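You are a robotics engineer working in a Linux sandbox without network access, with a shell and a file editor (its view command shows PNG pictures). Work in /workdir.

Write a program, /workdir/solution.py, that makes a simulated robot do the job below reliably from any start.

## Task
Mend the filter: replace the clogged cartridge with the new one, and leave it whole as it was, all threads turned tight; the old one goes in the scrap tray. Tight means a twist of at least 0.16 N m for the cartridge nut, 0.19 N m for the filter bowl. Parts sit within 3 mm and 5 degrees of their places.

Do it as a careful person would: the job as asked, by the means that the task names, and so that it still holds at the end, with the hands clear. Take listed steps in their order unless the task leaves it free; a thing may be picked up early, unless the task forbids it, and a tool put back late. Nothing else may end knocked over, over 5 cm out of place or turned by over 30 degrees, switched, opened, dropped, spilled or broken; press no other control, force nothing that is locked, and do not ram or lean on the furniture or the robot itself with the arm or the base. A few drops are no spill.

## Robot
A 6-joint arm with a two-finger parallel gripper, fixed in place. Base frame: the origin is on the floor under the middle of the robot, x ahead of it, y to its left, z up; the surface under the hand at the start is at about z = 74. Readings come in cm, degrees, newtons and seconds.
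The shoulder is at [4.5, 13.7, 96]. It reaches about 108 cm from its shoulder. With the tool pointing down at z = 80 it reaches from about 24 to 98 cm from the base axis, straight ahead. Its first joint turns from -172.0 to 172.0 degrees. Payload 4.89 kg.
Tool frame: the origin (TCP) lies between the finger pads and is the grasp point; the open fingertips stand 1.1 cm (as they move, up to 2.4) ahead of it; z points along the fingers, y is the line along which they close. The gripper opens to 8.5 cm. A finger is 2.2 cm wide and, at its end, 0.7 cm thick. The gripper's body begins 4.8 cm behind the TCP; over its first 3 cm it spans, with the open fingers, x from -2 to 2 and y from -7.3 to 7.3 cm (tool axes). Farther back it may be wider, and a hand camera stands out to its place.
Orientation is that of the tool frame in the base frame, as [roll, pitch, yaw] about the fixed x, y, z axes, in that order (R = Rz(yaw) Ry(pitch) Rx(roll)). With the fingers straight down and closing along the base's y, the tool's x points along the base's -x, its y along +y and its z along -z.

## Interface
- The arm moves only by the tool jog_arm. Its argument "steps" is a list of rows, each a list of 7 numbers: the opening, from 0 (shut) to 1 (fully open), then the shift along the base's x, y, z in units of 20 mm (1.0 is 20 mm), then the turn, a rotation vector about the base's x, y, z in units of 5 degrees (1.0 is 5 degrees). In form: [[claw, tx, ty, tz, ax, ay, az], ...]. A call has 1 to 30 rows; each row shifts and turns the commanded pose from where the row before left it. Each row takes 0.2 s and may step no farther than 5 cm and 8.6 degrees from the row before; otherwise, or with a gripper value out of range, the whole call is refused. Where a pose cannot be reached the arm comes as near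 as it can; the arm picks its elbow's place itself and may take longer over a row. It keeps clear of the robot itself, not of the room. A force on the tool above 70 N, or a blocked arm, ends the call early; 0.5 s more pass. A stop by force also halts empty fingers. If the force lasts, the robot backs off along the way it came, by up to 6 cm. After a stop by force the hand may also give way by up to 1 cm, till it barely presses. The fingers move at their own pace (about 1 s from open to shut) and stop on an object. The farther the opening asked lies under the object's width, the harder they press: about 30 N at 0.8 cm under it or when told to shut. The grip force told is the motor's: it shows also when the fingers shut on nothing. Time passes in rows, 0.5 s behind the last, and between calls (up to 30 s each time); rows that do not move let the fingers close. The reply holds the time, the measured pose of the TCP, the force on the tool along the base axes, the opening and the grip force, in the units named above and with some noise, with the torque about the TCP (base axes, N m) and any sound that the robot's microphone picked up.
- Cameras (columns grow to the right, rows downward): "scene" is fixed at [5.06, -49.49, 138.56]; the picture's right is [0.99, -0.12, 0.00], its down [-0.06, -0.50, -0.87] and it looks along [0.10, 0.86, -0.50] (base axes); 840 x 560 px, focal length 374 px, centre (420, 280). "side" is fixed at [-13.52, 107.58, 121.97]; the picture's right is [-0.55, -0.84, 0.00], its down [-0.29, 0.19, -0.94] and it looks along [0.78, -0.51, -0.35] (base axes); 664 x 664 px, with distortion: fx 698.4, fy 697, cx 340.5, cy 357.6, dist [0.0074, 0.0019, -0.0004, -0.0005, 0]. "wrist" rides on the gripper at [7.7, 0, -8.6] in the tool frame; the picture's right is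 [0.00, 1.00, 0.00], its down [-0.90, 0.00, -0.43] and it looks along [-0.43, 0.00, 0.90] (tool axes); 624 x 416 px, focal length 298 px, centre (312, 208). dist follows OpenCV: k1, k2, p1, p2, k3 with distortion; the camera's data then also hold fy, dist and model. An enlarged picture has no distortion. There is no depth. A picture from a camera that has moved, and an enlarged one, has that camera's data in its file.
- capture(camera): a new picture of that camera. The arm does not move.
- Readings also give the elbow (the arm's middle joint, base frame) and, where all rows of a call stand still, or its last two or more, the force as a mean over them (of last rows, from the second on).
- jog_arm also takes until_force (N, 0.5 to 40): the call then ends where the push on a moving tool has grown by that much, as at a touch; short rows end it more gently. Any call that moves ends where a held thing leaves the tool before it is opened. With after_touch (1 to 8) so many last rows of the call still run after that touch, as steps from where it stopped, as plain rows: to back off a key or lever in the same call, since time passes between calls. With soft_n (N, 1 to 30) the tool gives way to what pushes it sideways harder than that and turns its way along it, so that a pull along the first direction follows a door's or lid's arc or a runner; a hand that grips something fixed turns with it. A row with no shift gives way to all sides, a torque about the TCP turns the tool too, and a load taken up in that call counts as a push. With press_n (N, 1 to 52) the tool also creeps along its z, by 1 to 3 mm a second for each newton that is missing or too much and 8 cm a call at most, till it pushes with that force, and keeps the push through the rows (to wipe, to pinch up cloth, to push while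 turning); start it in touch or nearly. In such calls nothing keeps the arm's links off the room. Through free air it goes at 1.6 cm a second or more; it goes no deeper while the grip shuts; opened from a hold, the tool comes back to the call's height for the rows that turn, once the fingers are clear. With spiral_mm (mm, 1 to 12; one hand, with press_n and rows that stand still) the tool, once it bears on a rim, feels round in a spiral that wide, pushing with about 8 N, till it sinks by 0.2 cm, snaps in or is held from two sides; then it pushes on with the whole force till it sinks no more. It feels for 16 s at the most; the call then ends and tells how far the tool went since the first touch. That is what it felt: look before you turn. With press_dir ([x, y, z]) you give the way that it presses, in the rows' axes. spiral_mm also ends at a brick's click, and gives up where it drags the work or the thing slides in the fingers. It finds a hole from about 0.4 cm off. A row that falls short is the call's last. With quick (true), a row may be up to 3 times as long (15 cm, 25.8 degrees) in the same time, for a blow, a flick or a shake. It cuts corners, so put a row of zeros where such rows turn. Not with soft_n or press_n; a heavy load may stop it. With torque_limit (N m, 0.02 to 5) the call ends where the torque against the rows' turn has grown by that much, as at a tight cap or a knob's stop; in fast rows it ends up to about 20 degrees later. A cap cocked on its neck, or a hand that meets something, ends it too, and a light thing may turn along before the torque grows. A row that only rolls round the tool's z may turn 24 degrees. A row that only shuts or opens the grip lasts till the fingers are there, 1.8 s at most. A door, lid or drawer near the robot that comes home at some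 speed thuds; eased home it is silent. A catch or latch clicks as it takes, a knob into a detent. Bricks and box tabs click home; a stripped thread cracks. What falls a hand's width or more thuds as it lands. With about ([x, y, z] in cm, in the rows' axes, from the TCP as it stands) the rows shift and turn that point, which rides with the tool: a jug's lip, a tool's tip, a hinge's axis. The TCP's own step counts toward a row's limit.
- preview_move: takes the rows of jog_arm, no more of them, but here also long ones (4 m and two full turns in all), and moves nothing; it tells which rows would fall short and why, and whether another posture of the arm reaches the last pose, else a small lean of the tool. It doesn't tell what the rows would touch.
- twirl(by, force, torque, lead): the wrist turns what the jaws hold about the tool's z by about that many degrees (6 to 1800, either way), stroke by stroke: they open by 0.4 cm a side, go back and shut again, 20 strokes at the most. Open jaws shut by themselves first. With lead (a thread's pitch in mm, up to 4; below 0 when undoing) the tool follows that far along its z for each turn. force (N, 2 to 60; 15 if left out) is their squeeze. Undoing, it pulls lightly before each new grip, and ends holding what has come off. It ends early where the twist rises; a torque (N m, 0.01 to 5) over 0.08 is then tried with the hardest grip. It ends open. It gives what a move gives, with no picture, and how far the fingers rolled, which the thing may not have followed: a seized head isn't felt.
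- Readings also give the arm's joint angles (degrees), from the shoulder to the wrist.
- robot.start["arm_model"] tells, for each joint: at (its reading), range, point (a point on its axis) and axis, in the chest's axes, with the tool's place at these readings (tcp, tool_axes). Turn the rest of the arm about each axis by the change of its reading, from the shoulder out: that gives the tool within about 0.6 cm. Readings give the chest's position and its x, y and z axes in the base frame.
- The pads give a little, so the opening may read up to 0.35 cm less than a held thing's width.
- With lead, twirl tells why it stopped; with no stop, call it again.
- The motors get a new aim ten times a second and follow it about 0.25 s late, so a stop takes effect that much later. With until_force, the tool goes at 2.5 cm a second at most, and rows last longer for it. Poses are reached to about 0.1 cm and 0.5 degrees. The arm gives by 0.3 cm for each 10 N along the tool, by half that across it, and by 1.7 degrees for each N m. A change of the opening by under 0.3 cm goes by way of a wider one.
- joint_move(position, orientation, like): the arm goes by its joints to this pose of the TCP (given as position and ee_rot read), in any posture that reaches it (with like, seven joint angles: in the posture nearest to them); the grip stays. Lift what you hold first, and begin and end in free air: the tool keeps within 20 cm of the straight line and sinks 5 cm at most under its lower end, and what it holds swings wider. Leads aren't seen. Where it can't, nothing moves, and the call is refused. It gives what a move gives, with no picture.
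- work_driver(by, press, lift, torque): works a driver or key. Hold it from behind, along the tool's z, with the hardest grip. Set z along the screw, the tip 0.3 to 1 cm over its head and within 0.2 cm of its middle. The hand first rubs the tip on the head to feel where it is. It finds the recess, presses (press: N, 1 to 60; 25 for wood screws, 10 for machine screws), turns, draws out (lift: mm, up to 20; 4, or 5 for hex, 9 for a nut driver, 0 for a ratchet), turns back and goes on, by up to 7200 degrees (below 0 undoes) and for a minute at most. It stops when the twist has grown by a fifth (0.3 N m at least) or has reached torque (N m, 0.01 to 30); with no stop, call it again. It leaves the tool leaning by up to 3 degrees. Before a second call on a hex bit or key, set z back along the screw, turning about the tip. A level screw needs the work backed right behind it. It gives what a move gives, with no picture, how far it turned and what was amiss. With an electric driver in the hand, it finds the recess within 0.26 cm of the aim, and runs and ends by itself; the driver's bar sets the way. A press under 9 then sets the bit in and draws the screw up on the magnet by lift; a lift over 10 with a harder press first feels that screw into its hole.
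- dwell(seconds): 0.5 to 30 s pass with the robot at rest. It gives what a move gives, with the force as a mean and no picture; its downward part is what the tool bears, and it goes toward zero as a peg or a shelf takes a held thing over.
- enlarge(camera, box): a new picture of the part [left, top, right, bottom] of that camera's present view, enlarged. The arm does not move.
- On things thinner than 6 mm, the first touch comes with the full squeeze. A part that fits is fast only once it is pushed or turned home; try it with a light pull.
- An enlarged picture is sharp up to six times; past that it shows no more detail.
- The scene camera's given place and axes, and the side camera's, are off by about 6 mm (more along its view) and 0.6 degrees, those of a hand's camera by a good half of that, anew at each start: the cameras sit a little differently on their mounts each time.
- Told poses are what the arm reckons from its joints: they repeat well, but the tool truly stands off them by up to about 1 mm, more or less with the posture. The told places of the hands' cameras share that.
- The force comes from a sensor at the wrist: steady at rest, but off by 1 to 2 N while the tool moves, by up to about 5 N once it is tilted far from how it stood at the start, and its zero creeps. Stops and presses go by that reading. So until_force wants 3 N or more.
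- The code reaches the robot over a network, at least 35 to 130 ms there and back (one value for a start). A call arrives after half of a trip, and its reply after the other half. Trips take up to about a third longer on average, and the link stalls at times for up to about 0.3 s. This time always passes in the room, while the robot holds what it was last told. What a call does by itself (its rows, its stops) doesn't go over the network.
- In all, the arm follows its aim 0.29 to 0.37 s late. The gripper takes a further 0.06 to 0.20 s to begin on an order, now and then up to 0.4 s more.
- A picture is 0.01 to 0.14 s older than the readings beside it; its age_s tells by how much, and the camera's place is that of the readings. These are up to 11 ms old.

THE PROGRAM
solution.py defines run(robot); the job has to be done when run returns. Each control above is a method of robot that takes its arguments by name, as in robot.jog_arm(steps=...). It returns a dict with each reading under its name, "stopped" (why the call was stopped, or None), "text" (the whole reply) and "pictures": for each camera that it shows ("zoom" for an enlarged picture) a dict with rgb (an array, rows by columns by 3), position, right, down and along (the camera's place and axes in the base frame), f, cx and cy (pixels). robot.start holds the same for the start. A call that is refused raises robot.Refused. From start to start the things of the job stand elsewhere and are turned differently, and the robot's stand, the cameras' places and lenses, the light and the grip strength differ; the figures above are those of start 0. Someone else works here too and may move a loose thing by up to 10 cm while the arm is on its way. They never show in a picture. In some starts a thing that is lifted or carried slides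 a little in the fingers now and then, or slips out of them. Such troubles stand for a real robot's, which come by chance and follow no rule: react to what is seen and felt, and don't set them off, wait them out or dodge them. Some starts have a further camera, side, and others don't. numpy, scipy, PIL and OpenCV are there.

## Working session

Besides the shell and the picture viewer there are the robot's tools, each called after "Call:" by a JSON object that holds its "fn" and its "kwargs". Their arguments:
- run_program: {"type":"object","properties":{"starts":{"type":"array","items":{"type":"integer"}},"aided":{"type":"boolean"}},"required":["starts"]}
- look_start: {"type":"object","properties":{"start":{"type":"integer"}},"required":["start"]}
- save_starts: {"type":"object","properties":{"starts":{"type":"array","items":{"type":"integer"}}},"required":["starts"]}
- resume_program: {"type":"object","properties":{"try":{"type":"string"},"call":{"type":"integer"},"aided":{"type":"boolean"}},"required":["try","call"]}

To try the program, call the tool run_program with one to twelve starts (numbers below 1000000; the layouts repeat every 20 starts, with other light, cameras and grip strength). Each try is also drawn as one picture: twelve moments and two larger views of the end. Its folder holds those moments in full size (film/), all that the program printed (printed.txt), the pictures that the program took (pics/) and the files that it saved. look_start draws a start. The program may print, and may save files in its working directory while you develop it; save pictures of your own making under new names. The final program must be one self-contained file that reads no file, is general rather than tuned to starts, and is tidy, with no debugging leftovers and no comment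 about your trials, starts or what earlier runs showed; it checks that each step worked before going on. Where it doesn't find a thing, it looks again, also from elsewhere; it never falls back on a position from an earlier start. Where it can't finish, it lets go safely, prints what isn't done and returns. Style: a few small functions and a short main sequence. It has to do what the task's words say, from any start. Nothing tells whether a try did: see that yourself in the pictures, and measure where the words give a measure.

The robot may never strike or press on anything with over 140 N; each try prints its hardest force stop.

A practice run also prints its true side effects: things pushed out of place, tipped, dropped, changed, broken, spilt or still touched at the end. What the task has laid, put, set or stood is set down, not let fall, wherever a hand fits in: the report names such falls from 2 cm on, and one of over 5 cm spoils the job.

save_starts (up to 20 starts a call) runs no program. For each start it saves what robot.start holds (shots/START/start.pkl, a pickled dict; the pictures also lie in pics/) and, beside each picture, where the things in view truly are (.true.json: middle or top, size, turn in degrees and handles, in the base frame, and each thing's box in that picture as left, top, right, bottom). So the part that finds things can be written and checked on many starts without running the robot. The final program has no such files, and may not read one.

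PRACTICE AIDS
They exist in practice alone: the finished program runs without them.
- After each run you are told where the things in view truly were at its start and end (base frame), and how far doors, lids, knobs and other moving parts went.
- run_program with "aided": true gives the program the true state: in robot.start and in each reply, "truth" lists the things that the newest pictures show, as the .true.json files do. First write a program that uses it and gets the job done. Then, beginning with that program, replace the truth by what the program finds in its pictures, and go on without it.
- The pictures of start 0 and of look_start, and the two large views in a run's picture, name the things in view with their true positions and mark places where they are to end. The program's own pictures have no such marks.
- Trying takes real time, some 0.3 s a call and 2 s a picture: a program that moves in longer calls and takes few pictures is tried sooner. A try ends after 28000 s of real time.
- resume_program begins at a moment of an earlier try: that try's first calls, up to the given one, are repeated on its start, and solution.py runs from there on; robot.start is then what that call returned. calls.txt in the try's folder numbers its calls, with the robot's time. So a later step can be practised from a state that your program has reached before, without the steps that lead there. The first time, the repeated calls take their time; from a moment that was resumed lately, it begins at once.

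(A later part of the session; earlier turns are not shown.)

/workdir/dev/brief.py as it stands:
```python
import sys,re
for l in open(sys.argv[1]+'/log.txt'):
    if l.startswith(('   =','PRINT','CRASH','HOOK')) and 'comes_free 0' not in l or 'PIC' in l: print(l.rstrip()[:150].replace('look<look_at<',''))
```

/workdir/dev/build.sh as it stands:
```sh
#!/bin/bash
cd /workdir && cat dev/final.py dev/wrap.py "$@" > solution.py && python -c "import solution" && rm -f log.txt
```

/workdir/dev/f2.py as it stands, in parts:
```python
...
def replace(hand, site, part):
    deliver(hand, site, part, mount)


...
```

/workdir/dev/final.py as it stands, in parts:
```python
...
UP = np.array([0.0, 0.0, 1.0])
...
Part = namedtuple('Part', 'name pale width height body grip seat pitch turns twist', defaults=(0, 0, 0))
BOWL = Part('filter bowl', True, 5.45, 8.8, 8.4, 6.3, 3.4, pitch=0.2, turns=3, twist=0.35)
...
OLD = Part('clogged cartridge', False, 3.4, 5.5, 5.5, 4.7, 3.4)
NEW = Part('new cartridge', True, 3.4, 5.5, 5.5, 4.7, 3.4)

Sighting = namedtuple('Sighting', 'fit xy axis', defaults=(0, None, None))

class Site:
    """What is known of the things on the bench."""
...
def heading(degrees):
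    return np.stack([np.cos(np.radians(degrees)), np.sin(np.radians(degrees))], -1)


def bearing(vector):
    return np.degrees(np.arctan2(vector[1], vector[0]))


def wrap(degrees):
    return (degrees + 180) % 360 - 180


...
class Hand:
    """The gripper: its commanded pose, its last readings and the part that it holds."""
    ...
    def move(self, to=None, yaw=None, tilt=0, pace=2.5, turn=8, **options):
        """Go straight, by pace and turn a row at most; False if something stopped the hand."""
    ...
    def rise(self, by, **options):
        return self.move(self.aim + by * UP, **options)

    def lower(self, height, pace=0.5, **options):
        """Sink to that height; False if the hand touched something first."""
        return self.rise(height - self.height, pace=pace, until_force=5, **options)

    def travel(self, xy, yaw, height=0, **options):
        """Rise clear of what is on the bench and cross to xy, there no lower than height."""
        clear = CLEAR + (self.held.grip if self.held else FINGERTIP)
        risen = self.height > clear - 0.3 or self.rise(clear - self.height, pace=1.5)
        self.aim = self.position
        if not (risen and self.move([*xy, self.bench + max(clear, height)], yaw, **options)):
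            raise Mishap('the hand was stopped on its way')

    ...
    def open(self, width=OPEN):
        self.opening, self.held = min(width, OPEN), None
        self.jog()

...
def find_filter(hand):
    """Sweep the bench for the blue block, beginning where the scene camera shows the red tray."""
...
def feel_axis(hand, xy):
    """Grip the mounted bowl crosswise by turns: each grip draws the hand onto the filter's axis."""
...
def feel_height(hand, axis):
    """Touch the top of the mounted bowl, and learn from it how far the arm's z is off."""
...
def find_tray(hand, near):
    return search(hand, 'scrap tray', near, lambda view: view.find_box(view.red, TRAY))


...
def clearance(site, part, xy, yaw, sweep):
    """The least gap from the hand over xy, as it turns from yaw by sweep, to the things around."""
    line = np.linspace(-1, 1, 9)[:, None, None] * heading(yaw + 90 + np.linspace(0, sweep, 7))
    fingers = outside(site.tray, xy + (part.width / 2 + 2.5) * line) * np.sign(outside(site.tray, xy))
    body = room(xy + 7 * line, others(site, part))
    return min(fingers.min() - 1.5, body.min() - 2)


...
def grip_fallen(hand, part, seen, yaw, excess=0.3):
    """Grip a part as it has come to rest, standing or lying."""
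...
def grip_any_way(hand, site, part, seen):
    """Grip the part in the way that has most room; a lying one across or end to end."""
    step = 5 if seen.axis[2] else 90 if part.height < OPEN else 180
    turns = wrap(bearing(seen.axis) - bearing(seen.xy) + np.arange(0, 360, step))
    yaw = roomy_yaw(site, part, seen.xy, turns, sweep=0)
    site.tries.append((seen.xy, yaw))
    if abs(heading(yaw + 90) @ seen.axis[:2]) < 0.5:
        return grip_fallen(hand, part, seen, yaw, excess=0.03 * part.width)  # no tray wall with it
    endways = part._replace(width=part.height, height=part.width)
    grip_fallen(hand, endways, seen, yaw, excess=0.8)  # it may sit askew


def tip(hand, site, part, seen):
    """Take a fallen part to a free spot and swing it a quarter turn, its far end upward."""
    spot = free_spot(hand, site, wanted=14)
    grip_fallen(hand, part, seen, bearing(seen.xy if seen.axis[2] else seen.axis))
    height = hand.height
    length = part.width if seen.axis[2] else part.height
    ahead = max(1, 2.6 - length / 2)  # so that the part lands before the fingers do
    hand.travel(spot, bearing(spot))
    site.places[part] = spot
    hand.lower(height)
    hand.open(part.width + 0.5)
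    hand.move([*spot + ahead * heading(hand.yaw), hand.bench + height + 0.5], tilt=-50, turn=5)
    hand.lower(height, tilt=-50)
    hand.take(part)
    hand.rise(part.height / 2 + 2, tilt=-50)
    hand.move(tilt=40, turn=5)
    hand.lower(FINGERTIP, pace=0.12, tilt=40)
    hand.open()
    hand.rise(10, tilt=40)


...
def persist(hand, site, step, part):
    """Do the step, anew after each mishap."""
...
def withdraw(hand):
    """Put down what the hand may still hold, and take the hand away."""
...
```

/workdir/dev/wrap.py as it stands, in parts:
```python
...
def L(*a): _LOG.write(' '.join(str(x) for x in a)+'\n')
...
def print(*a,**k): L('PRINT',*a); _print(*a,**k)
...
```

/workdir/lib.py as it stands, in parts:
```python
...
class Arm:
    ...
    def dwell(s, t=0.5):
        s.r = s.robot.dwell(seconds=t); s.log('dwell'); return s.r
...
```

```bash
cd /workdir && python dev/brief.py runs/052_start380 | sed -n 14,80p; python dev/brief.py runs/052_start382 | tail -32
```

```text
37 filterbowl look<search<free_spot PIC
   = find_spot [1.03, [49.66, 49.23], None] cpu0.0
   = comes_free 1.0 cpu0.0
83 filterbowl look<park PIC
   = find_part [0.95, [49.88, 48.99], [0.0, 0.0, 1.0]] cpu0.3
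85 cnut look<search<free_spot PIC
   = find_spot [1.0, [41.74, 62.24], None] cpu0.0
   = comes_free 1.0 cpu0.0
160 cnut look<park PIC
   = find_part [0.86, [41.78, 62.3], [0.0, 0.0, 1.0]] cpu0.4
162 cloggedc look<search<find_tray PIC
   = find_box [1.0, [52.41, 76.68], [-0.74, 0.67]] cpu0.0
172 cloggedc look<scrap PIC
   = find_box [0.86, [52.48, 76.66], [-0.74, 0.67]] cpu0.0
181 cloggedc look<search<find_tray PIC
   = find_box [1.0, [52.37, 76.74], [-0.74, 0.67]] cpu0.0
183 cloggedc look<tray_filling<scrap PIC
   = tray_filling 16.56 cpu0.1
185 newc look<search<locate PIC
   = find_part [0.83, [59.73, 44.31], [0.0, 0.0, 1.0]] cpu1.0
187 newc look<see_below<pick_up PIC
   = find_part [0.99, [59.74, 44.26], [0.0, 0.0, 1.0]] cpu0.5
189 newc look<search<free_spot PIC
   = find_spot [1.01, [66.04, 33.82], None] cpu0.0
PRINT new cartridge: it was hemmed in
204 newc look<search<locate PIC
   = find_part [0.97, [66.15, 33.8], [0.0, 0.0, 1.0]] cpu3.5
206 newc look<see_below<pick_up PIC
   = find_part [0.89, [66.1, 33.7], [0.0, 0.0, 1.0]] cpu0.5
208 newc look<see_below<pick_up PIC
   = find_part [0.93, [66.11, 33.69], [0.0, 0.0, 1.0]] cpu0.4
   = top_error -0.03 cpu0.0
229 cnut look<search<locate PIC
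   = find_part [0.79, [41.85, 62.35], [0.0, 0.0, 1.0]] cpu0.9
231 cnut look<see_below<pick_up PIC
   = find_part [0.94, [41.79, 62.25], [0.0, 0.0, 1.0]] cpu0.4
233 cnut look<see_below<pick_up PIC
   = find_part [0.98, [41.72, 62.22], [0.0, 0.0, 1.0]] cpu0.3
   = top_error -0.04 cpu0.0
306 filterbowl look<search<locate PIC
   = find_part [0.82, [49.41, 49.11], [0.0, 0.0, 1.0]] cpu1.0
308 filterbowl look<see_below<pick_up PIC
   = find_part [0.92, [49.57, 49.18], [0.0, 0.0, 1.0]] cpu0.3
310 filterbowl look<see_below<pick_up PIC
   = find_part [0.94, [49.49, 48.99], [0.0, 0.0, 1.0]] cpu0.3
   = top_error -0.0 cpu0.0
   = find_part [0.54, [78.49, 36.77], [0.71, -0.71, -0.0]] cpu2.8
235 newc look<search<locate PIC
   = find_part [0.49, [78.77, 36.2], [0.71, -0.71, -0.0]] cpu2.3
237 newc look<search<locate PIC
   = find_part [0.69, [78.5, 36.47], [0.71, -0.71, -0.0]] cpu2.4
239 newc look<see_below<pick_up PIC
   = find_part [0.66, [78.55, 36.83], [0.71, -0.71, -0.0]] cpu0.6
241 newc look<search<free_spot PIC
   = find_spot [1.02, [40.83, 52.07], None] cpu0.0
PRINT new cartridge: it lay on its side
263 newc look<search<locate PIC
   = find_part [0.77, [41.67, 53.32], [0.0, 0.0, 1.0]] cpu4.5
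265 newc look<see_below<pick_up PIC
   = find_part [0.93, [42.11, 53.41], [0.0, 0.0, 1.0]] cpu0.5
267 newc look<see_below<pick_up PIC
   = find_part [0.9, [42.08, 53.18], [0.0, 0.0, 1.0]] cpu0.3
   = top_error -0.04 cpu0.0
   = top_error -0.03 cpu0.0
303 cnut look<search<locate PIC
   = find_part [0.74, [53.62, 41.36], [0.0, 0.0, 1.0]] cpu1.6
305 cnut look<see_below<pick_up PIC
   = find_part [0.78, [53.26, 41.42], [0.0, 0.0, 1.0]] cpu0.4
307 cnut look<see_below<pick_up PIC
   = find_part [0.82, [53.13, 41.42], [0.0, 0.0, 1.0]] cpu0.4
   = top_error -0.04 cpu0.0
382 filterbowl look<search<locate PIC
   = find_part [0.91, [61.19, 31.1], [0.0, 0.0, 1.0]] cpu1.6
384 filterbowl look<see_below<pick_up PIC
   = find_part [0.88, [61.27, 31.0], [0.0, 0.0, 1.0]] cpu0.4
386 filterbowl look<see_below<pick_up PIC
   = find_part [0.73, [61.41, 31.25], [0.0, 0.0, 1.0]] cpu0.4
   = top_error -0.01 cpu0.0
```

```bash
cd /workdir && sed -i 's/body = room(xy + 7 \* line/body = room(xy + 5.5 * line/' dev/final.py && grep -n "5.5 \* line" dev/final.py && dev/build.sh dev/hemmed.py
```

```text
479:    body = room(xy + 5.5 * line, others(site, part))
```

Call:
{"fn": "run_program", "kwargs": {"starts": [0,1,2,3,4,5,6,7,8,9,10,11], "aided": true}}

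```text
start 0: the program ran to its end; ended at 342 s after 154 calls; force stops 0; side effects: none; picture: runs/053_start0/film.png
truly, at the start (base frame, cm): new cartridge middle [59.7, 44.3, 76.7], turned 164.0 degrees; cartridge nut middle [62.9, 55.9, 83.8], turned -45.0 degrees; filter bowl middle [62.9, 55.9, 81.8], turned -45.0 degrees; clogged cartridge middle [62.9, 55.9, 80.1], turned -45.0 degrees; scrap top [52.3, 76.4, 74.4], turned -42.0 degrees
truly, at the end (base frame, cm): new cartridge middle [59.3, 40.5, 76.7], turned 167.0 degrees; cartridge nut middle [62.9, 55.9, 83.8], turned -45.0 degrees; filter bowl middle [49.1, 49.8, 78.4], turned -1.0 degrees; clogged cartridge middle [62.9, 55.9, 80.1], turned -45.0 degrees; scrap top [52.3, 76.4, 74.4], turned -42.0 degrees
HOOK new cartridge long stand [47.6 70. ] 0.9
new cartridge: it was hemmed in
HOOK holding new cartridge

start 1: the program ran to its end; ended at 590 s after 274 calls; force stops 0; side effects: none; picture: runs/053_start1/film.png
truly, at the start (base frame, cm): new cartridge middle [79.4, 37.8, 76.7], turned 1.0 degrees; cartridge nut middle [62.9, 41.7, 83.8], turned -45.0 degrees; filter bowl middle [62.9, 41.7, 81.8], turned -45.0 degrees; clogged cartridge middle [62.9, 41.7, 80.1], turned -45.0 degrees; scrap top [52.3, 62.2, 74.4], turned -42.0 degrees
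truly, at the end (base frame, cm): new cartridge middle [79.4, 37.8, 76.7], turned 1.0 degrees; cartridge nut middle [46.2, 44.8, 74.9], turned 37.0 degrees; filter bowl middle [52.5, 32.6, 78.4], turned 2.0 degrees; clogged cartridge middle [62.9, 41.7, 80.1], turned -45.0 degrees; scrap top [52.3, 62.2, 74.4], turned -42.0 degrees
cartridge nut: it is not where it was seen
cartridge nut: it was hemmed in
HOOK cartridge nut filter lay [59.1 36.4] 0.6
cartridge nut: it was hemmed in
cartridge nut: it is not where it was seen
HOOK holding cartridge nut

start 2: the program ran to its end; ended at 355 s after 162 calls; force stops 0; side effects: none; picture: runs/053_start2/film.png
truly, at the start (base frame, cm): new cartridge middle [89.3, 33.8, 76.7], turned 28.0 degrees; cartridge nut middle [70.0, 41.7, 83.8], turned -45.0 degrees; filter bowl middle [70.0, 41.7, 81.8], turned -45.0 degrees; clogged cartridge middle [70.0, 41.7, 80.1], turned -45.0 degrees; scrap top [59.4, 62.2, 74.4], turned -42.0 degrees
truly, at the end (base frame, cm): new cartridge middle [89.3, 33.8, 76.7], turned 28.0 degrees; cartridge nut middle [70.0, 41.7, 83.8], turned -45.0 degrees; filter bowl middle [58.7, 30.3, 78.4], turned -140.0 degrees; clogged cartridge middle [70.0, 41.7, 80.1], turned -45.0 degrees; scrap top [59.4, 62.2, 74.4], turned -42.0 degrees
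HOOK filter bowl long lay [49.  55.4] 1.8
filter bowl: it lay on its side
HOOK holding filter bowl

start 3: the program ran to its end; ended at 725 s after 322 calls; force stops 0; side effects: none; picture: runs/053_start3/film.png
truly, at the start (base frame, cm): new cartridge middle [69.4, 24.3, 76.7], turned -125.0 degrees; cartridge nut middle [66.5, 45.3, 83.8], turned -45.0 degrees; filter bowl middle [66.5, 45.3, 81.8], turned -45.0 degrees; clogged cartridge middle [66.5, 45.3, 80.1], turned -45.0 degrees; scrap top [55.9, 65.8, 74.4], turned -42.0 degrees
truly, at the end (base frame, cm): new cartridge middle [69.4, 24.3, 76.7], turned -125.0 degrees; cartridge nut middle [75.9, 5.7, 74.9], turned -130.0 degrees; filter bowl middle [55.2, 37.2, 78.4], turned 8.0 degrees; clogged cartridge middle [66.5, 45.3, 80.1], turned -45.0 degrees; scrap top [55.9, 65.8, 74.4], turned -42.0 degrees
HOOK cartridge nut long stand [51.1 60.4] 0.9
cartridge nut: it slipped out of the fingers
cartridge nut: it was hemmed in
cartridge nut: it lay on its side
HOOK holding cartridge nut

start 4: the program ran to its end; ended at 345 s after 166 calls; force stops 0; side effects: none; picture: runs/053_start4/film.png
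truly, at the start (base frame, cm): new cartridge middle [84.3, 40.1, 76.7], turned 127.0 degrees; cartridge nut middle [66.5, 45.3, 83.8], turned -45.0 degrees; filter bowl middle [66.5, 45.3, 81.8], turned -45.0 degrees; clogged cartridge middle [66.5, 45.3, 80.1], turned -45.0 degrees; scrap top [55.8, 65.8, 74.4], turned -42.0 degrees
truly, at the end (base frame, cm): 
HOOK new cartridge long lay [46.7 56.6] 1.4
new cartridge: it lay on its side
HOOK holding new cartridge

start 5: the program ran to its end; ended at 361 s after 167 calls; force stops 0; side effects: none; picture: runs/053_start5/film.png
truly, at the start (base frame, cm): new cartridge middle [71.3, 35.8, 76.7], turned 94.0 degrees; cartridge nut middle [77.1, 41.7, 83.8], turned -45.0 degrees; filter bowl middle [77.1, 41.7, 81.8], turned -45.0 degrees; clogged cartridge middle [77.1, 41.7, 80.1], turned -45.0 degrees; scrap top [66.5, 62.2, 74.4], turned -42.0 degrees
truly, at the end (base frame, cm): new cartridge middle [72.6, 24.1, 76.7], turned 49.0 degrees; cartridge nut middle [77.1, 41.7, 83.8], turned -45.0 degrees; filter bowl middle [61.0, 41.4, 78.4], turned 8.0 degrees; clogged cartridge middle [77.1, 41.7, 80.1], turned -45.0 degrees; scrap top [66.5, 62.2, 74.4], turned -42.0 degrees
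new cartridge: the fingers did not close on it
HOOK new cartridge filter stand [72.5 35.7] 1.6
new cartridge: it was hemmed in
HOOK holding new cartridge

start 6: the program ran to its end; ended at 330 s after 152 calls; force stops 0; side effects: none; picture: runs/053_start6/film.png
truly, at the start (base frame, cm): new cartridge middle [78.2, 31.6, 76.7], turned 150.0 degrees; cartridge nut middle [70.0, 48.8, 83.8], turned -45.0 degrees; filter bowl middle [70.0, 48.8, 81.8], turned -45.0 degrees; clogged cartridge middle [70.0, 48.8, 80.1], turned -45.0 degrees; scrap top [59.4, 69.3, 74.4], turned -42.0 degrees
truly, at the end (base frame, cm): new cartridge middle [53.4, 48.9, 76.7], turned -143.0 degrees; cartridge nut middle [70.0, 48.8, 83.8], turned -45.0 degrees; filter bowl middle [61.6, 38.3, 78.4], turned 0.0 degrees; clogged cartridge middle [70.0, 48.8, 80.1], turned -45.0 degrees; scrap top [59.4, 69.3, 74.4], turned -42.0 degrees
HOOK new cartridge short stand [65.7 61. ] 2.0
new cartridge: it was hemmed in
HOOK holding new cartridge

start 7: the program ran to its end; ended at 314 s after 151 calls; force stops 0; side effects: none; picture: runs/053_start7/film.png
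truly, at the start (base frame, cm): new cartridge middle [75.4, 30.3, 76.7], turned 71.0 degrees; cartridge nut middle [62.9, 41.7, 83.8], turned -45.0 degrees; filter bowl middle [62.9, 41.7, 81.8], turned -45.0 degrees; clogged cartridge middle [62.9, 41.7, 80.1], turned -45.0 degrees; scrap top [52.3, 62.2, 74.4], turned -42.0 degrees
truly, at the end (base frame, cm): new cartridge middle [75.4, 30.3, 76.7], turned 71.0 degrees; cartridge nut middle [62.9, 41.7, 83.8], turned -45.0 degrees; filter bowl middle [54.7, 30.5, 78.4], turned 56.0 degrees; clogged cartridge middle [62.9, 41.7, 80.1], turned -45.0 degrees; scrap top [52.3, 62.2, 74.4], turned -42.0 degrees
HOOK filter bowl short stand [58.8 53.9] 0.7
filter bowl: it was hemmed in
HOOK holding filter bowl

start 8: the program ran to its end; ended at 455 s after 221 calls; force stops 0; side effects: none; picture: runs/053_start8/film.png
truly, at the start (base frame, cm): new cartridge middle [50.4, 42.6, 76.7], turned 165.0 degrees; cartridge nut middle [62.9, 34.7, 83.8], turned -45.0 degrees; filter bowl middle [62.9, 34.7, 81.8], turned -45.0 degrees; clogged cartridge middle [62.9, 34.7, 80.1], turned -45.0 degrees; scrap top [52.3, 55.2, 74.4], turned -42.0 degrees
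truly, at the end (base frame, cm): new cartridge middle [50.4, 42.6, 76.7], turned 165.0 degrees; cartridge nut middle [61.7, 17.0, 74.9], turned 1.0 degrees; filter bowl middle [54.7, 24.1, 78.4], turned -1.0 degrees; clogged cartridge middle [62.9, 34.7, 80.1], turned -45.0 degrees; scrap top [52.3, 55.2, 74.4], turned -42.0 degrees
HOOK cartridge nut part stand [55.4 19.1] 1.1
cartridge nut: the fingers did not close on it
HOOK holding cartridge nut

start 9: the program ran to its end; ended at 928 s after 326 calls; force stops 0; side effects: none; picture: runs/053_start9/film.png
truly, at the start (base frame, cm): new cartridge middle [51.1, 36.7, 76.7], turned 43.0 degrees; cartridge nut middle [59.4, 45.3, 83.8], turned -45.0 degrees; filter bowl middle [59.4, 45.3, 81.8], turned -45.0 degrees; clogged cartridge middle [59.4, 45.3, 80.1], turned -45.0 degrees; scrap top [48.8, 65.8, 74.4], turned -42.0 degrees; scrap tray middle [48.8, 65.8, 75.7], turned -42.0 degrees
truly, at the end (base frame, cm): new cartridge middle [51.1, 36.7, 76.7], turned 43.0 degrees; cartridge nut middle [59.4, 45.3, 83.8], turned -45.0 degrees; filter bowl middle [55.5, 57.3, 76.8], turned 135.0 degrees; clogged cartridge middle [59.4, 45.3, 80.1], turned -45.0 degrees; scrap top [49.2, 65.5, 74.4], turned -45.0 degrees; scrap tray middle [49.2, 65.5, 75.7], turned -45.0 degrees; leaflet middle [65.0, 80.1, 87.3], turned -36.0 degrees
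HOOK filter bowl short lay [56.5 56.2] 0.7
filter bowl: the fingers did not close on it
filter bowl: the fingers did not close on it
filter bowl: the fingers did not close on it
filter bowl: the fingers did not close on it
filter bowl: the fingers did not close on it
filter bowl: the fingers did not close on it
filter bowl: the fingers did not close on it
filter bowl: the fingers did not close on it
filter bowl: the fingers did not close on it
filter bowl: the fingers did not close on it
filter bowl: the fingers did not close on it
filter bowl: the fingers did not close on it
filter bowl: the fingers did not close on it
filter bowl: the fingers did not close on it
Stopped too many mishaps with the filter bowl

start 10: the program ran to its end; ended at 353 s after 161 calls; force stops 0; side effects: none; picture: runs/053_start10/film.png
truly, at the start (base frame, cm): new cartridge middle [48.7, 31.0, 76.7], turned 91.0 degrees; cartridge nut middle [55.9, 41.7, 83.8], turned -45.0 degrees; filter bowl middle [55.9, 41.7, 81.8], turned -45.0 degrees; clogged cartridge middle [55.9, 41.7, 80.1], turned -45.0 degrees; scrap top [45.3, 62.2, 74.4], turned -42.0 degrees
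truly, at the end (base frame, cm): new cartridge middle [48.7, 31.0, 76.7], turned 91.0 degrees; cartridge nut middle [55.9, 41.7, 83.8], turned -45.0 degrees; filter bowl middle [36.2, 45.7, 78.4], turned -114.0 degrees; clogged cartridge middle [55.9, 41.7, 80.1], turned -45.0 degrees; scrap top [45.3, 62.2, 74.4], turned -42.0 degrees
HOOK filter bowl part lay [42.3 26.5] 1.1
filter bowl: it lay on its side
HOOK holding filter bowl

start 11: the program ran to its end; ended at 332 s after 154 calls; force stops 0; side effects: none; picture: runs/053_start11/film.png
truly, at the start (base frame, cm): new cartridge middle [54.7, 49.1, 76.7], turned -136.0 degrees; cartridge nut middle [66.4, 52.4, 83.8], turned -45.0 degrees; filter bowl middle [66.4, 52.4, 81.8], turned -45.0 degrees; clogged cartridge middle [66.4, 52.4, 80.1], turned -45.0 degrees; scrap top [55.8, 72.9, 74.4], turned -42.0 degrees
truly, at the end (base frame, cm): new cartridge middle [52.5, 47.7, 76.7], turned -79.0 degrees; cartridge nut middle [66.4, 52.4, 83.8], turned -45.0 degrees; filter bowl middle [61.2, 38.0, 78.4], turned -2.0 degrees; clogged cartridge middle [66.4, 52.4, 80.1], turned -45.0 degrees; scrap top [55.8, 72.9, 74.4], turned -42.0 degrees
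HOOK new cartridge long stand [49.4 67.7] 0.9
new cartridge: it was hemmed in
HOOK holding new cartridge
```

```bash
cd /workdir && python - <<'E'
import cv2,numpy as np,glob
fs=sorted(glob.glob('runs/053_start9/v_*see_below_filterbowl.png'))
g=sorted(glob.glob('runs/053_start8/v_*see_below_cnut.png'))
h=sorted(glob.glob('runs/053_start5/v_*see_below_newc.png'))
print(g,h)
ims=[]
for f in [fs[2],fs[-1],g[2],g[3],h[0],h[1]]:
    im=cv2.imread(f); cv2.putText(im,f[9:24],(4,20),0,0.7,(0,0,255),2); ims.append(im)
cv2.imwrite('m.png',np.vstack([np.hstack(ims[i:i+2]) for i in range(0,6,2)]))
E
for s in 9 8 5; do echo == $s; grep -B7 -m2 "did not close" runs/053_start$s/log.txt | cut -c1-210; done
```

```text
['runs/053_start8/v_160_see_below_cnut.png', 'runs/053_start8/v_162_see_below_cnut.png', 'runs/053_start8/v_182_see_below_cnut.png', 'runs/053_start8/v_196_see_below_cnut.png', 'runs/053_start8/v_198_see_below_cnut.png'] ['runs/053_start5/v_087_see_below_newc.png', 'runs/053_start5/v_101_see_below_newc.png', 'runs/053_start5/v_103_see_below_newc.png', 'runs/053_start5/v_123_see_below_newc.png', 'runs/053_start5/v_142_see_below_newc.png', 'runs/053_start5/v_144_see_below_newc.png']
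== 9
   = find_spot [1.01, [42.3, 46.51], None] cpu0.0
124 filterbowl travel<grip_fallen<grip_any_way t284.4 p[55.58, 57.53, 90.01] r[-179.9, -0.1, -134.6] F[0.4, -0.6, 1.0] Tz-0.01 w8.53 g0
125 filterbowl grip_fallen<grip_any_way<pick_up t285.4 p[55.58, 57.53, 90.0] r[-179.9, 0.0, -135.4] F[0.5, -0.7, 1.1] Tz0.01 w8.53 g0
126 filterbowl open<grip_fallen<grip_any_way t286.8 p[55.58, 57.53, 89.99] r[-179.9, 0.0, -135.5] F[0.9, -0.82, 0.96] Tz0.01 w7.45 g0
127 filterbowl lower<grip_fallen<grip_any_way t292.8 p[55.62, 57.54, 77.28] r[-179.9, -0.1, -135.5] F[0.9, -0.6, 0.9] Tz0.01 w7.45 g0
128 filterbowl open<take<grip_fallen t298.6 p[55.59, 57.5, 77.33] r[179.7, 0.0, -135.4] F[0.67, -0.82, 2.91] Tz0.03 w5.83 g31
129 filterbowl open<take<grip_fallen t300.0 p[55.58, 57.48, 77.29] r[-180.0, 0.2, -135.4] F[1.17, -0.81, 1.44] Tz0.0 w7.83 g0
PRINT filter bowl: the fingers did not close on it
--
   = find_spot [1.02, [41.84, 47.46], None] cpu0.0
138 filterbowl travel<grip_fallen<grip_any_way t327.5 p[55.88, 57.57, 89.98] r[-180.0, -0.1, -134.6] F[1.6, -0.5, 1.1] Tz-0.01 w8.53 g0
139 filterbowl grip_fallen<grip_any_way<pick_up t329.9 p[55.9, 57.55, 89.98] r[-179.9, 0.2, 44.6] F[1.3, -0.3, 1.2] Tz-0.02 w8.53 g0
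140 filterbowl open<grip_fallen<grip_any_way t331.4 p[55.9, 57.55, 89.98] r[-179.9, 0.2, 44.6] F[1.37, -0.11, 1.03] Tz0.0 w7.45 g0
141 filterbowl lower<grip_fallen<grip_any_way t337.4 p[55.88, 57.59, 77.51] r[-179.9, 0.2, 44.6] F[1.5, 0.1, 0.7] Tz0.01 w7.45 g0
142 filterbowl open<take<grip_fallen t343.2 p[55.86, 57.6, 77.54] r[-179.7, 0.1, 44.6] F[1.2, -0.04, 0.67] Tz0.03 w5.83 g30
143 filterbowl open<take<grip_fallen t344.6 p[55.87, 57.6, 77.48] r[-179.7, 0.1, 44.6] F[1.18, 0.15, 0.53] Tz0.0 w7.83 g0
PRINT filter bowl: the fingers did not close on it
== 8
   = find_spot [1.01, [44.31, 31.82], None] cpu0.0
185 cnut travel<grip_fallen<grip_any_way t371.6 p[55.58, 19.07, 89.87] r[179.8, 0.1, -161.0] F[0.1, -0.2, 0.2] Tz0.0 w8.48 g0
186 cnut grip_fallen<grip_any_way<pick_up t373.1 p[55.59, 19.02, 89.87] r[180.0, -0.1, -84.7] F[-0.6, -0.2, -0.6] Tz-0.01 w8.48 g0
187 cnut open<grip_fallen<grip_any_way t374.6 p[55.58, 19.02, 89.87] r[180.0, -0.1, -85.2] F[-0.3, -0.05, -0.36] Tz0.01 w4.48 g0
188 cnut lower<grip_fallen<grip_any_way t380.8 p[55.57, 19.05, 76.68] r[-179.9, -0.1, -85.2] F[-0.2, -0.1, -0.1] Tz0.02 w4.48 g0
189 cnut open<take<grip_fallen t382.3 p[55.57, 19.05, 76.67] r[-179.9, -0.1, -84.8] F[0.2, -0.39, 0.33] Tz0.01 w0.0 g26
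190 cnut open<take<grip_fallen t384.1 p[55.57, 19.05, 76.67] r[-179.9, -0.1, -84.8] F[0.29, -0.5, 0.31] Tz0.01 w4.89 g0
PRINT cartridge nut: the fingers did not close on it
== 5
   = find_spot [1.01, [73.28, 24.25], None] cpu0.0
90 newc travel<grip_fallen<grip_any_way t176.1 p[71.46, 35.8, 89.93] r[-179.9, -0.2, -153.6] F[0.3, 0.5, 0.9] Tz0.01 w8.52 g0
91 newc grip_fallen<grip_any_way<pick_up t177.0 p[71.46, 35.8, 89.94] r[-179.9, -0.1, -155.1] F[-0.1, -0.3, 0.9] Tz0.0 w8.52 g0
92 newc open<grip_fallen<grip_any_way t178.6 p[71.46, 35.8, 89.94] r[-179.9, -0.1, -155.1] F[0.21, -0.25, 1.03] Tz0.0 w5.44 g0
93 newc lower<grip_fallen<grip_any_way t183.9 p[71.46, 35.8, 78.66] r[-179.9, -0.2, -155.1] F[1.2, 0.4, 0.9] Tz0.01 w5.44 g0
94 newc open<take<grip_fallen t185.6 p[71.46, 35.8, 78.67] r[-179.9, -0.2, -155.1] F[0.7, 0.41, 0.56] Tz0.01 w0.0 g22
95 newc open<take<grip_fallen t187.3 p[71.46, 35.8, 78.67] r[-179.9, -0.2, -155.1] F[0.75, 0.52, 0.33] Tz0.01 w5.8 g0
PRINT new cartridge: the fingers did not close on it
```

View /workdir/m.png

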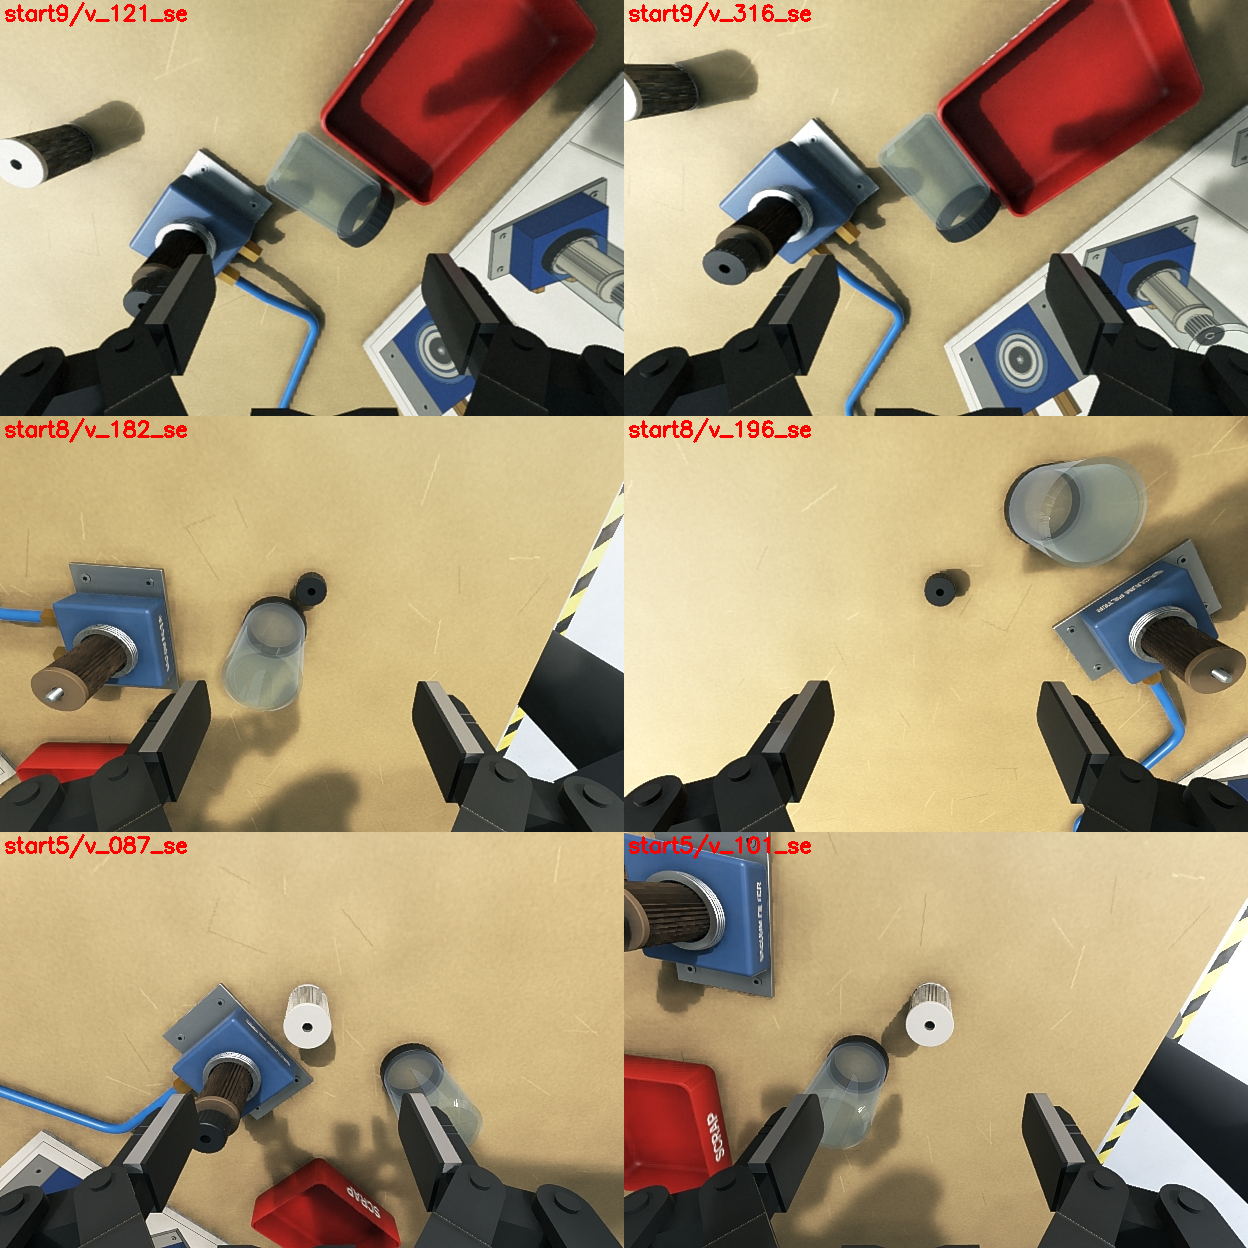

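```bash
cd /workdir && python - <<'E'
s=open('dev/final.py').read()
a=s.index("    if abs(heading(yaw + 90) @ seen.axis[:2]) < 0.5:"); b=s.index("def tip(")
s=s[:a]+'''    if abs(heading(yaw + 90) @ seen.axis[:2]) > 0.5:  # end to end, where it may sit askew
        grip_fallen(hand, part._replace(width=part.height, height=part.width), seen, yaw, excess=0.8)
    elif part is BOWL and not seen.axis[2] and clearance(site, part, seen.xy, yaw, 0) < -1:
        grip_fallen(hand, BOWL_BACK, seen._replace(axis=UP), yaw)
    else:
        grip_fallen(hand, part, seen, yaw, excess=0.03 * part.width)  # no tray wall with it


'''+s[b:]
s=s.replace('''NEW = Part('new cartridge', True, 3.4, 5.5, 5.5, 4.7, 3.4)
''','''NEW = Part('new cartridge', True, 3.4, 5.5, 5.5, 4.7, 3.4)
BOWL_BACK = BOWL._replace(width=5.1, grip=5.6)  # what the lying bowl offers above the tray's wall
''')
open('dev/final.py','w').write(s)
E
cat > dev/bowlwall.py <<'E'

import random as _random
def _run(robot):
    """Dev test: lay the bowl along the tray's wall, then let the program pick it up."""
    hand=Hand(robot); rnd=_random.Random(str(robot.start['pictures']['scene']['position']))
    axis=feel_axis(hand,find_filter(hand)); feel_height(hand,axis); site=Site(axis,find_tray(hand,axis))
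    part=BOWL
    for st in [(locate,NEW),(park,BOWL)]: persist(hand,site,*st)
    persist(hand,site,pick_up,part)
    kind=rnd.choice(['long','short']); gap=rnd.uniform(0.3,1.2)
    n,d=(-132,5.5) if kind=='long' else (-42,7.5)
    xy=site.tray.xy+(d+part.width/2+gap+0.8)*heading(n)
    yaw=min([n+90,n-90],key=lambda y:abs(wrap(y-bearing(xy)+10))); xy=xy-2*heading(yaw)
    yaw=bearing(xy)+np.clip(wrap(yaw-bearing(xy)),-175,160)
    print('HOOK',part.name,kind,np.round(xy,1),round(gap,1))
    hand.travel(xy,yaw)
    hand.move(tilt=55,turn=5); hand.lower(2.4,pace=0.25,tilt=55); hand.open(part.width+1); hand.rise(10,tilt=55)
    hand.travel(xy,hand.yaw); hand.robot.dwell(seconds=3)
    site.places[part]=xy; hand.upset.add(part.name); L('HOOK laid')
    try: persist(hand,site,pick_up,part); print('HOOK holding',hand.held.name)
    except Stuck as e: print('Stopped',e)
    withdraw(hand)
E
dev/build.sh dev/hemmed.py
```

```text
(no output)
```

Call:
{"fn": "run_program", "kwargs": {"starts": [9], "aided": true}}

```text
start 9: the program ran to its end; ended at 456 s after 188 calls; force stops 0; side effects: none; picture: runs/054_start9/film.png
truly, at the start (base frame, cm): new cartridge middle [51.1, 36.7, 76.7], turned 43.0 degrees; cartridge nut middle [59.4, 45.3, 83.8], turned -45.0 degrees; filter bowl middle [59.4, 45.3, 81.8], turned -45.0 degrees; clogged cartridge middle [59.4, 45.3, 80.1], turned -45.0 degrees; scrap top [48.8, 65.8, 74.4], turned -42.0 degrees; scrap tray middle [48.8, 65.8, 75.7], turned -42.0 degrees
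truly, at the end (base frame, cm): new cartridge middle [51.1, 36.7, 76.7], turned 43.0 degrees; cartridge nut middle [59.4, 45.3, 83.8], turned -45.0 degrees; filter bowl middle [28.4, 60.0, 78.4], turned -76.0 degrees; clogged cartridge middle [59.4, 45.3, 80.1], turned -45.0 degrees; scrap top [48.8, 65.8, 74.4], turned -42.0 degrees
HOOK filter bowl short lay [56.5 56.3] 0.7
filter bowl: it was hemmed in
filter bowl: it lay on its side
HOOK holding filter bowl
```

```bash
cd /workdir && grep -B12 -m1 "hemmed in" runs/054_start9/log.txt | cut -c1-210; dev/build.sh dev/bowlwall.py
```

```text
121 filterbowl travel<grip_fallen<grip_any_way t277.6 p[55.88, 57.43, 89.88] r[-179.9, -0.1, -134.6] F[0.7, -0.1, 0.6] Tz-0.01 w8.53 g0
122 filterbowl grip_fallen<grip_any_way<pick_up t278.7 p[55.91, 57.4, 89.94] r[-179.9, 0.0, -135.4] F[0.9, -0.2, 0.2] Tz0.0 w8.53 g0
123 filterbowl open<grip_fallen<grip_any_way t279.9 p[55.91, 57.4, 89.93] r[180.0, 0.0, -135.5] F[0.88, -0.48, 0.26] Tz-0.01 w7.13 g0
124 filterbowl lower<grip_fallen<grip_any_way t284.9 p[55.95, 57.4, 79.65] r[180.0, 0.0, -135.5] F[1.0, -0.1, 1.0] Tz0.01 w7.13 g0
125 filterbowl open<take<grip_fallen t287.2 p[55.92, 57.42, 79.78] r[180.0, 0.1, -135.4] F[0.67, -0.92, 3.6] Tz0.0 w5.05 g30
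126 filterbowl travel<set_down<pick_up t289.8 p[55.91, 57.38, 92.95] r[180.0, 0.1, -135.4] F[1.3, -0.5, 0.1] Tz-0.01 w5.05 g31
127 filterbowl travel<set_down<pick_up t292.2 p[42.74, 45.29, 93.11] r[-179.8, 0.1, -134.0] F[1.0, -0.1, -0.1] Tz-0.01 w5.05 g30
128 filterbowl lower<set_down<pick_up t297.4 p[42.78, 45.31, 82.34] r[-179.8, 0.0, -133.9] F[1.3, -0.8, 0.4] Tz0.0 w5.05 g30
129 filterbowl lower<set_down<pick_up t302.8 p[42.77, 45.33, 79.78] r[-179.8, 0.1, -133.9] F[1.3, -0.9, 1.6] Tz-0.01 w5.05 g30 stopped in row 23: the force on the tool changed by as much as was asked; the comma
130 filterbowl open<set_down<pick_up t304.2 p[42.77, 45.33, 79.78] r[-179.8, 0.1, -133.9] F[1.06, -0.9, 1.39] Tz0.0 w7.51 g0
131 filterbowl travel<set_down<pick_up t306.4 p[42.75, 45.31, 89.92] r[-179.8, 0.1, -133.9] F[1.5, -0.5, 0.3] Tz-0.01 w7.51 g0
132 filterbowl travel<set_down<pick_up t307.5 p[42.76, 45.32, 89.92] r[-179.8, 0.1, -133.9] F[1.1, -0.7, 0.0] Tz-0.01 w7.51 g0
PRINT filter bowl: it was hemmed in
```

Call:
{"fn": "run_program", "kwargs": {"starts": [12,13,14,15,16,17], "aided": true}}

```text
start 12: the program ran to its end; ended at 447 s after 197 calls; force stops 0; side effects: none; picture: runs/055_start12/film.png
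truly, at the start (base frame, cm): new cartridge middle [55.5, 34.4, 76.7], turned -179.0 degrees; cartridge nut middle [70.0, 34.7, 83.8], turned -45.0 degrees; filter bowl middle [70.0, 34.7, 81.8], turned -45.0 degrees; clogged cartridge middle [70.0, 34.7, 80.1], turned -45.0 degrees
truly, at the end (base frame, cm): new cartridge middle [55.5, 34.4, 76.7], turned -179.0 degrees; cartridge nut middle [70.0, 34.7, 83.8], turned -45.0 degrees; filter bowl middle [67.9, 6.6, 78.4], turned 173.0 degrees; clogged cartridge middle [70.0, 34.7, 80.1], turned -45.0 degrees
HOOK filter bowl long [51.3 49.2] 1.2
filter bowl: the fingers did not close on it
filter bowl: it was hemmed in
filter bowl: it lay on its side
HOOK holding filter bowl

start 13: the program ran to its end; ended at 623 s after 258 calls; force stops 0; side effects: none; picture: runs/055_start13/film.png
truly, at the start (base frame, cm): new cartridge middle [62.2, 56.2, 76.7], turned -36.0 degrees; cartridge nut middle [55.9, 48.8, 83.8], turned -45.0 degrees; filter bowl middle [55.9, 48.8, 81.8], turned -45.0 degrees; clogged cartridge middle [55.9, 48.8, 80.1], turned -45.0 degrees; scrap top [45.3, 69.3, 74.4], turned -42.0 degrees
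truly, at the end (base frame, cm): new cartridge middle [62.2, 56.2, 76.7], turned -36.0 degrees; cartridge nut middle [55.9, 48.8, 83.8], turned -45.0 degrees; filter bowl middle [44.0, 38.7, 78.4], turned 60.0 degrees; clogged cartridge middle [55.9, 48.8, 80.1], turned -45.0 degrees; scrap top [45.3, 69.3, 74.4], turned -42.0 degrees
filter bowl: it is not where it was seen
HOOK filter bowl short [53.  60.4] 0.9
filter bowl: it was hemmed in
filter bowl: it is not where it was seen
filter bowl: it slipped out of the fingers
filter bowl: it lay on its side
filter bowl: it lay on its side
HOOK holding filter bowl

start 14: the program ran to its end; ended at 443 s after 183 calls; force stops 0; side effects: none; picture: runs/055_start14/film.png
truly, at the start (base frame, cm): new cartridge middle [82.9, 26.3, 76.7], turned -5.0 degrees; cartridge nut middle [70.0, 41.7, 83.8], turned -45.0 degrees; filter bowl middle [70.0, 41.7, 81.8], turned -45.0 degrees; clogged cartridge middle [70.0, 41.7, 80.1], turned -45.0 degrees; scrap top [59.4, 62.2, 74.4], turned -42.0 degrees
truly, at the end (base frame, cm): new cartridge middle [82.9, 26.3, 76.7], turned -5.0 degrees; cartridge nut middle [70.0, 41.7, 83.8], turned -45.0 degrees; filter bowl middle [55.1, 33.1, 78.4], turned 147.0 degrees; clogged cartridge middle [70.0, 41.7, 80.1], turned -45.0 degrees
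HOOK filter bowl short [66.4 53.8] 0.4
filter bowl: it slipped out of the fingers
filter bowl: it lay on its side
HOOK holding filter bowl

start 15: the program ran to its end; ended at 457 s after 198 calls; force stops 0; side effects: none; picture: runs/055_start15/film.png
truly, at the start (base frame, cm): new cartridge middle [66.0, 26.4, 76.7], turned 81.0 degrees; cartridge nut middle [55.9, 48.8, 83.8], turned -45.0 degrees; filter bowl middle [55.9, 48.8, 81.8], turned -45.0 degrees; clogged cartridge middle [55.9, 48.8, 80.1], turned -45.0 degrees; scrap top [45.3, 69.3, 74.4], turned -42.0 degrees
truly, at the end (base frame, cm): new cartridge middle [66.0, 26.4, 76.7], turned 81.0 degrees; cartridge nut middle [55.9, 48.8, 83.8], turned -45.0 degrees; filter bowl middle [52.4, 24.6, 78.4], turned -116.0 degrees; clogged cartridge middle [55.9, 48.8, 80.1], turned -45.0 degrees; scrap top [45.3, 69.3, 74.4], turned -42.0 degrees
HOOK filter bowl long [40.4 61. ] 0.9
filter bowl: it was hemmed in
filter bowl: it slipped out of the fingers
filter bowl: it lay on its side
HOOK holding filter bowl

start 16: the program ran to its end; ended at 399 s after 180 calls; force stops 0; side effects: none; picture: runs/055_start16/film.png
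truly, at the start (base frame, cm): new cartridge middle [55.9, 30.1, 76.7], turned -74.0 degrees; cartridge nut middle [55.9, 41.7, 83.8], turned -45.0 degrees; filter bowl middle [55.9, 41.7, 81.8], turned -45.0 degrees; clogged cartridge middle [55.9, 41.7, 80.1], turned -45.0 degrees; scrap top [45.3, 62.2, 74.4], turned -42.0 degrees
truly, at the end (base frame, cm): new cartridge middle [55.9, 30.1, 76.7], turned -74.0 degrees; cartridge nut middle [55.9, 41.7, 83.8], turned -45.0 degrees; filter bowl middle [41.6, 33.3, 78.4], turned 155.0 degrees; clogged cartridge middle [55.9, 41.7, 80.1], turned -45.0 degrees
HOOK filter bowl long [36.9 57. ] 0.8
filter bowl: it slipped out of the fingers
filter bowl: it lay on its side
HOOK holding filter bowl

start 17: the program ran to its end; ended at 490 s after 200 calls; force stops 0; side effects: none; picture: runs/055_start17/film.png
truly, at the start (base frame, cm): new cartridge middle [53.9, 35.6, 76.7], turned 38.0 degrees; cartridge nut middle [66.5, 45.3, 83.8], turned -45.0 degrees; filter bowl middle [66.5, 45.3, 81.8], turned -45.0 degrees; clogged cartridge middle [66.5, 45.3, 80.1], turned -45.0 degrees; scrap top [55.8, 65.8, 74.4], turned -42.0 degrees; scrap tray middle [55.8, 65.8, 75.7], turned -42.0 degrees
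truly, at the end (base frame, cm): new cartridge middle [53.9, 35.6, 76.7], turned 38.0 degrees; cartridge nut middle [66.5, 45.3, 83.8], turned -45.0 degrees; filter bowl middle [44.4, 51.8, 78.4], turned -117.0 degrees; clogged cartridge middle [66.5, 45.3, 80.1], turned -45.0 degrees; scrap top [55.8, 65.8, 74.4], turned -42.0 degrees
HOOK filter bowl long [48.  60.8] 0.4
filter bowl: it was hemmed in
filter bowl: it lay on its side
HOOK holding filter bowl
```

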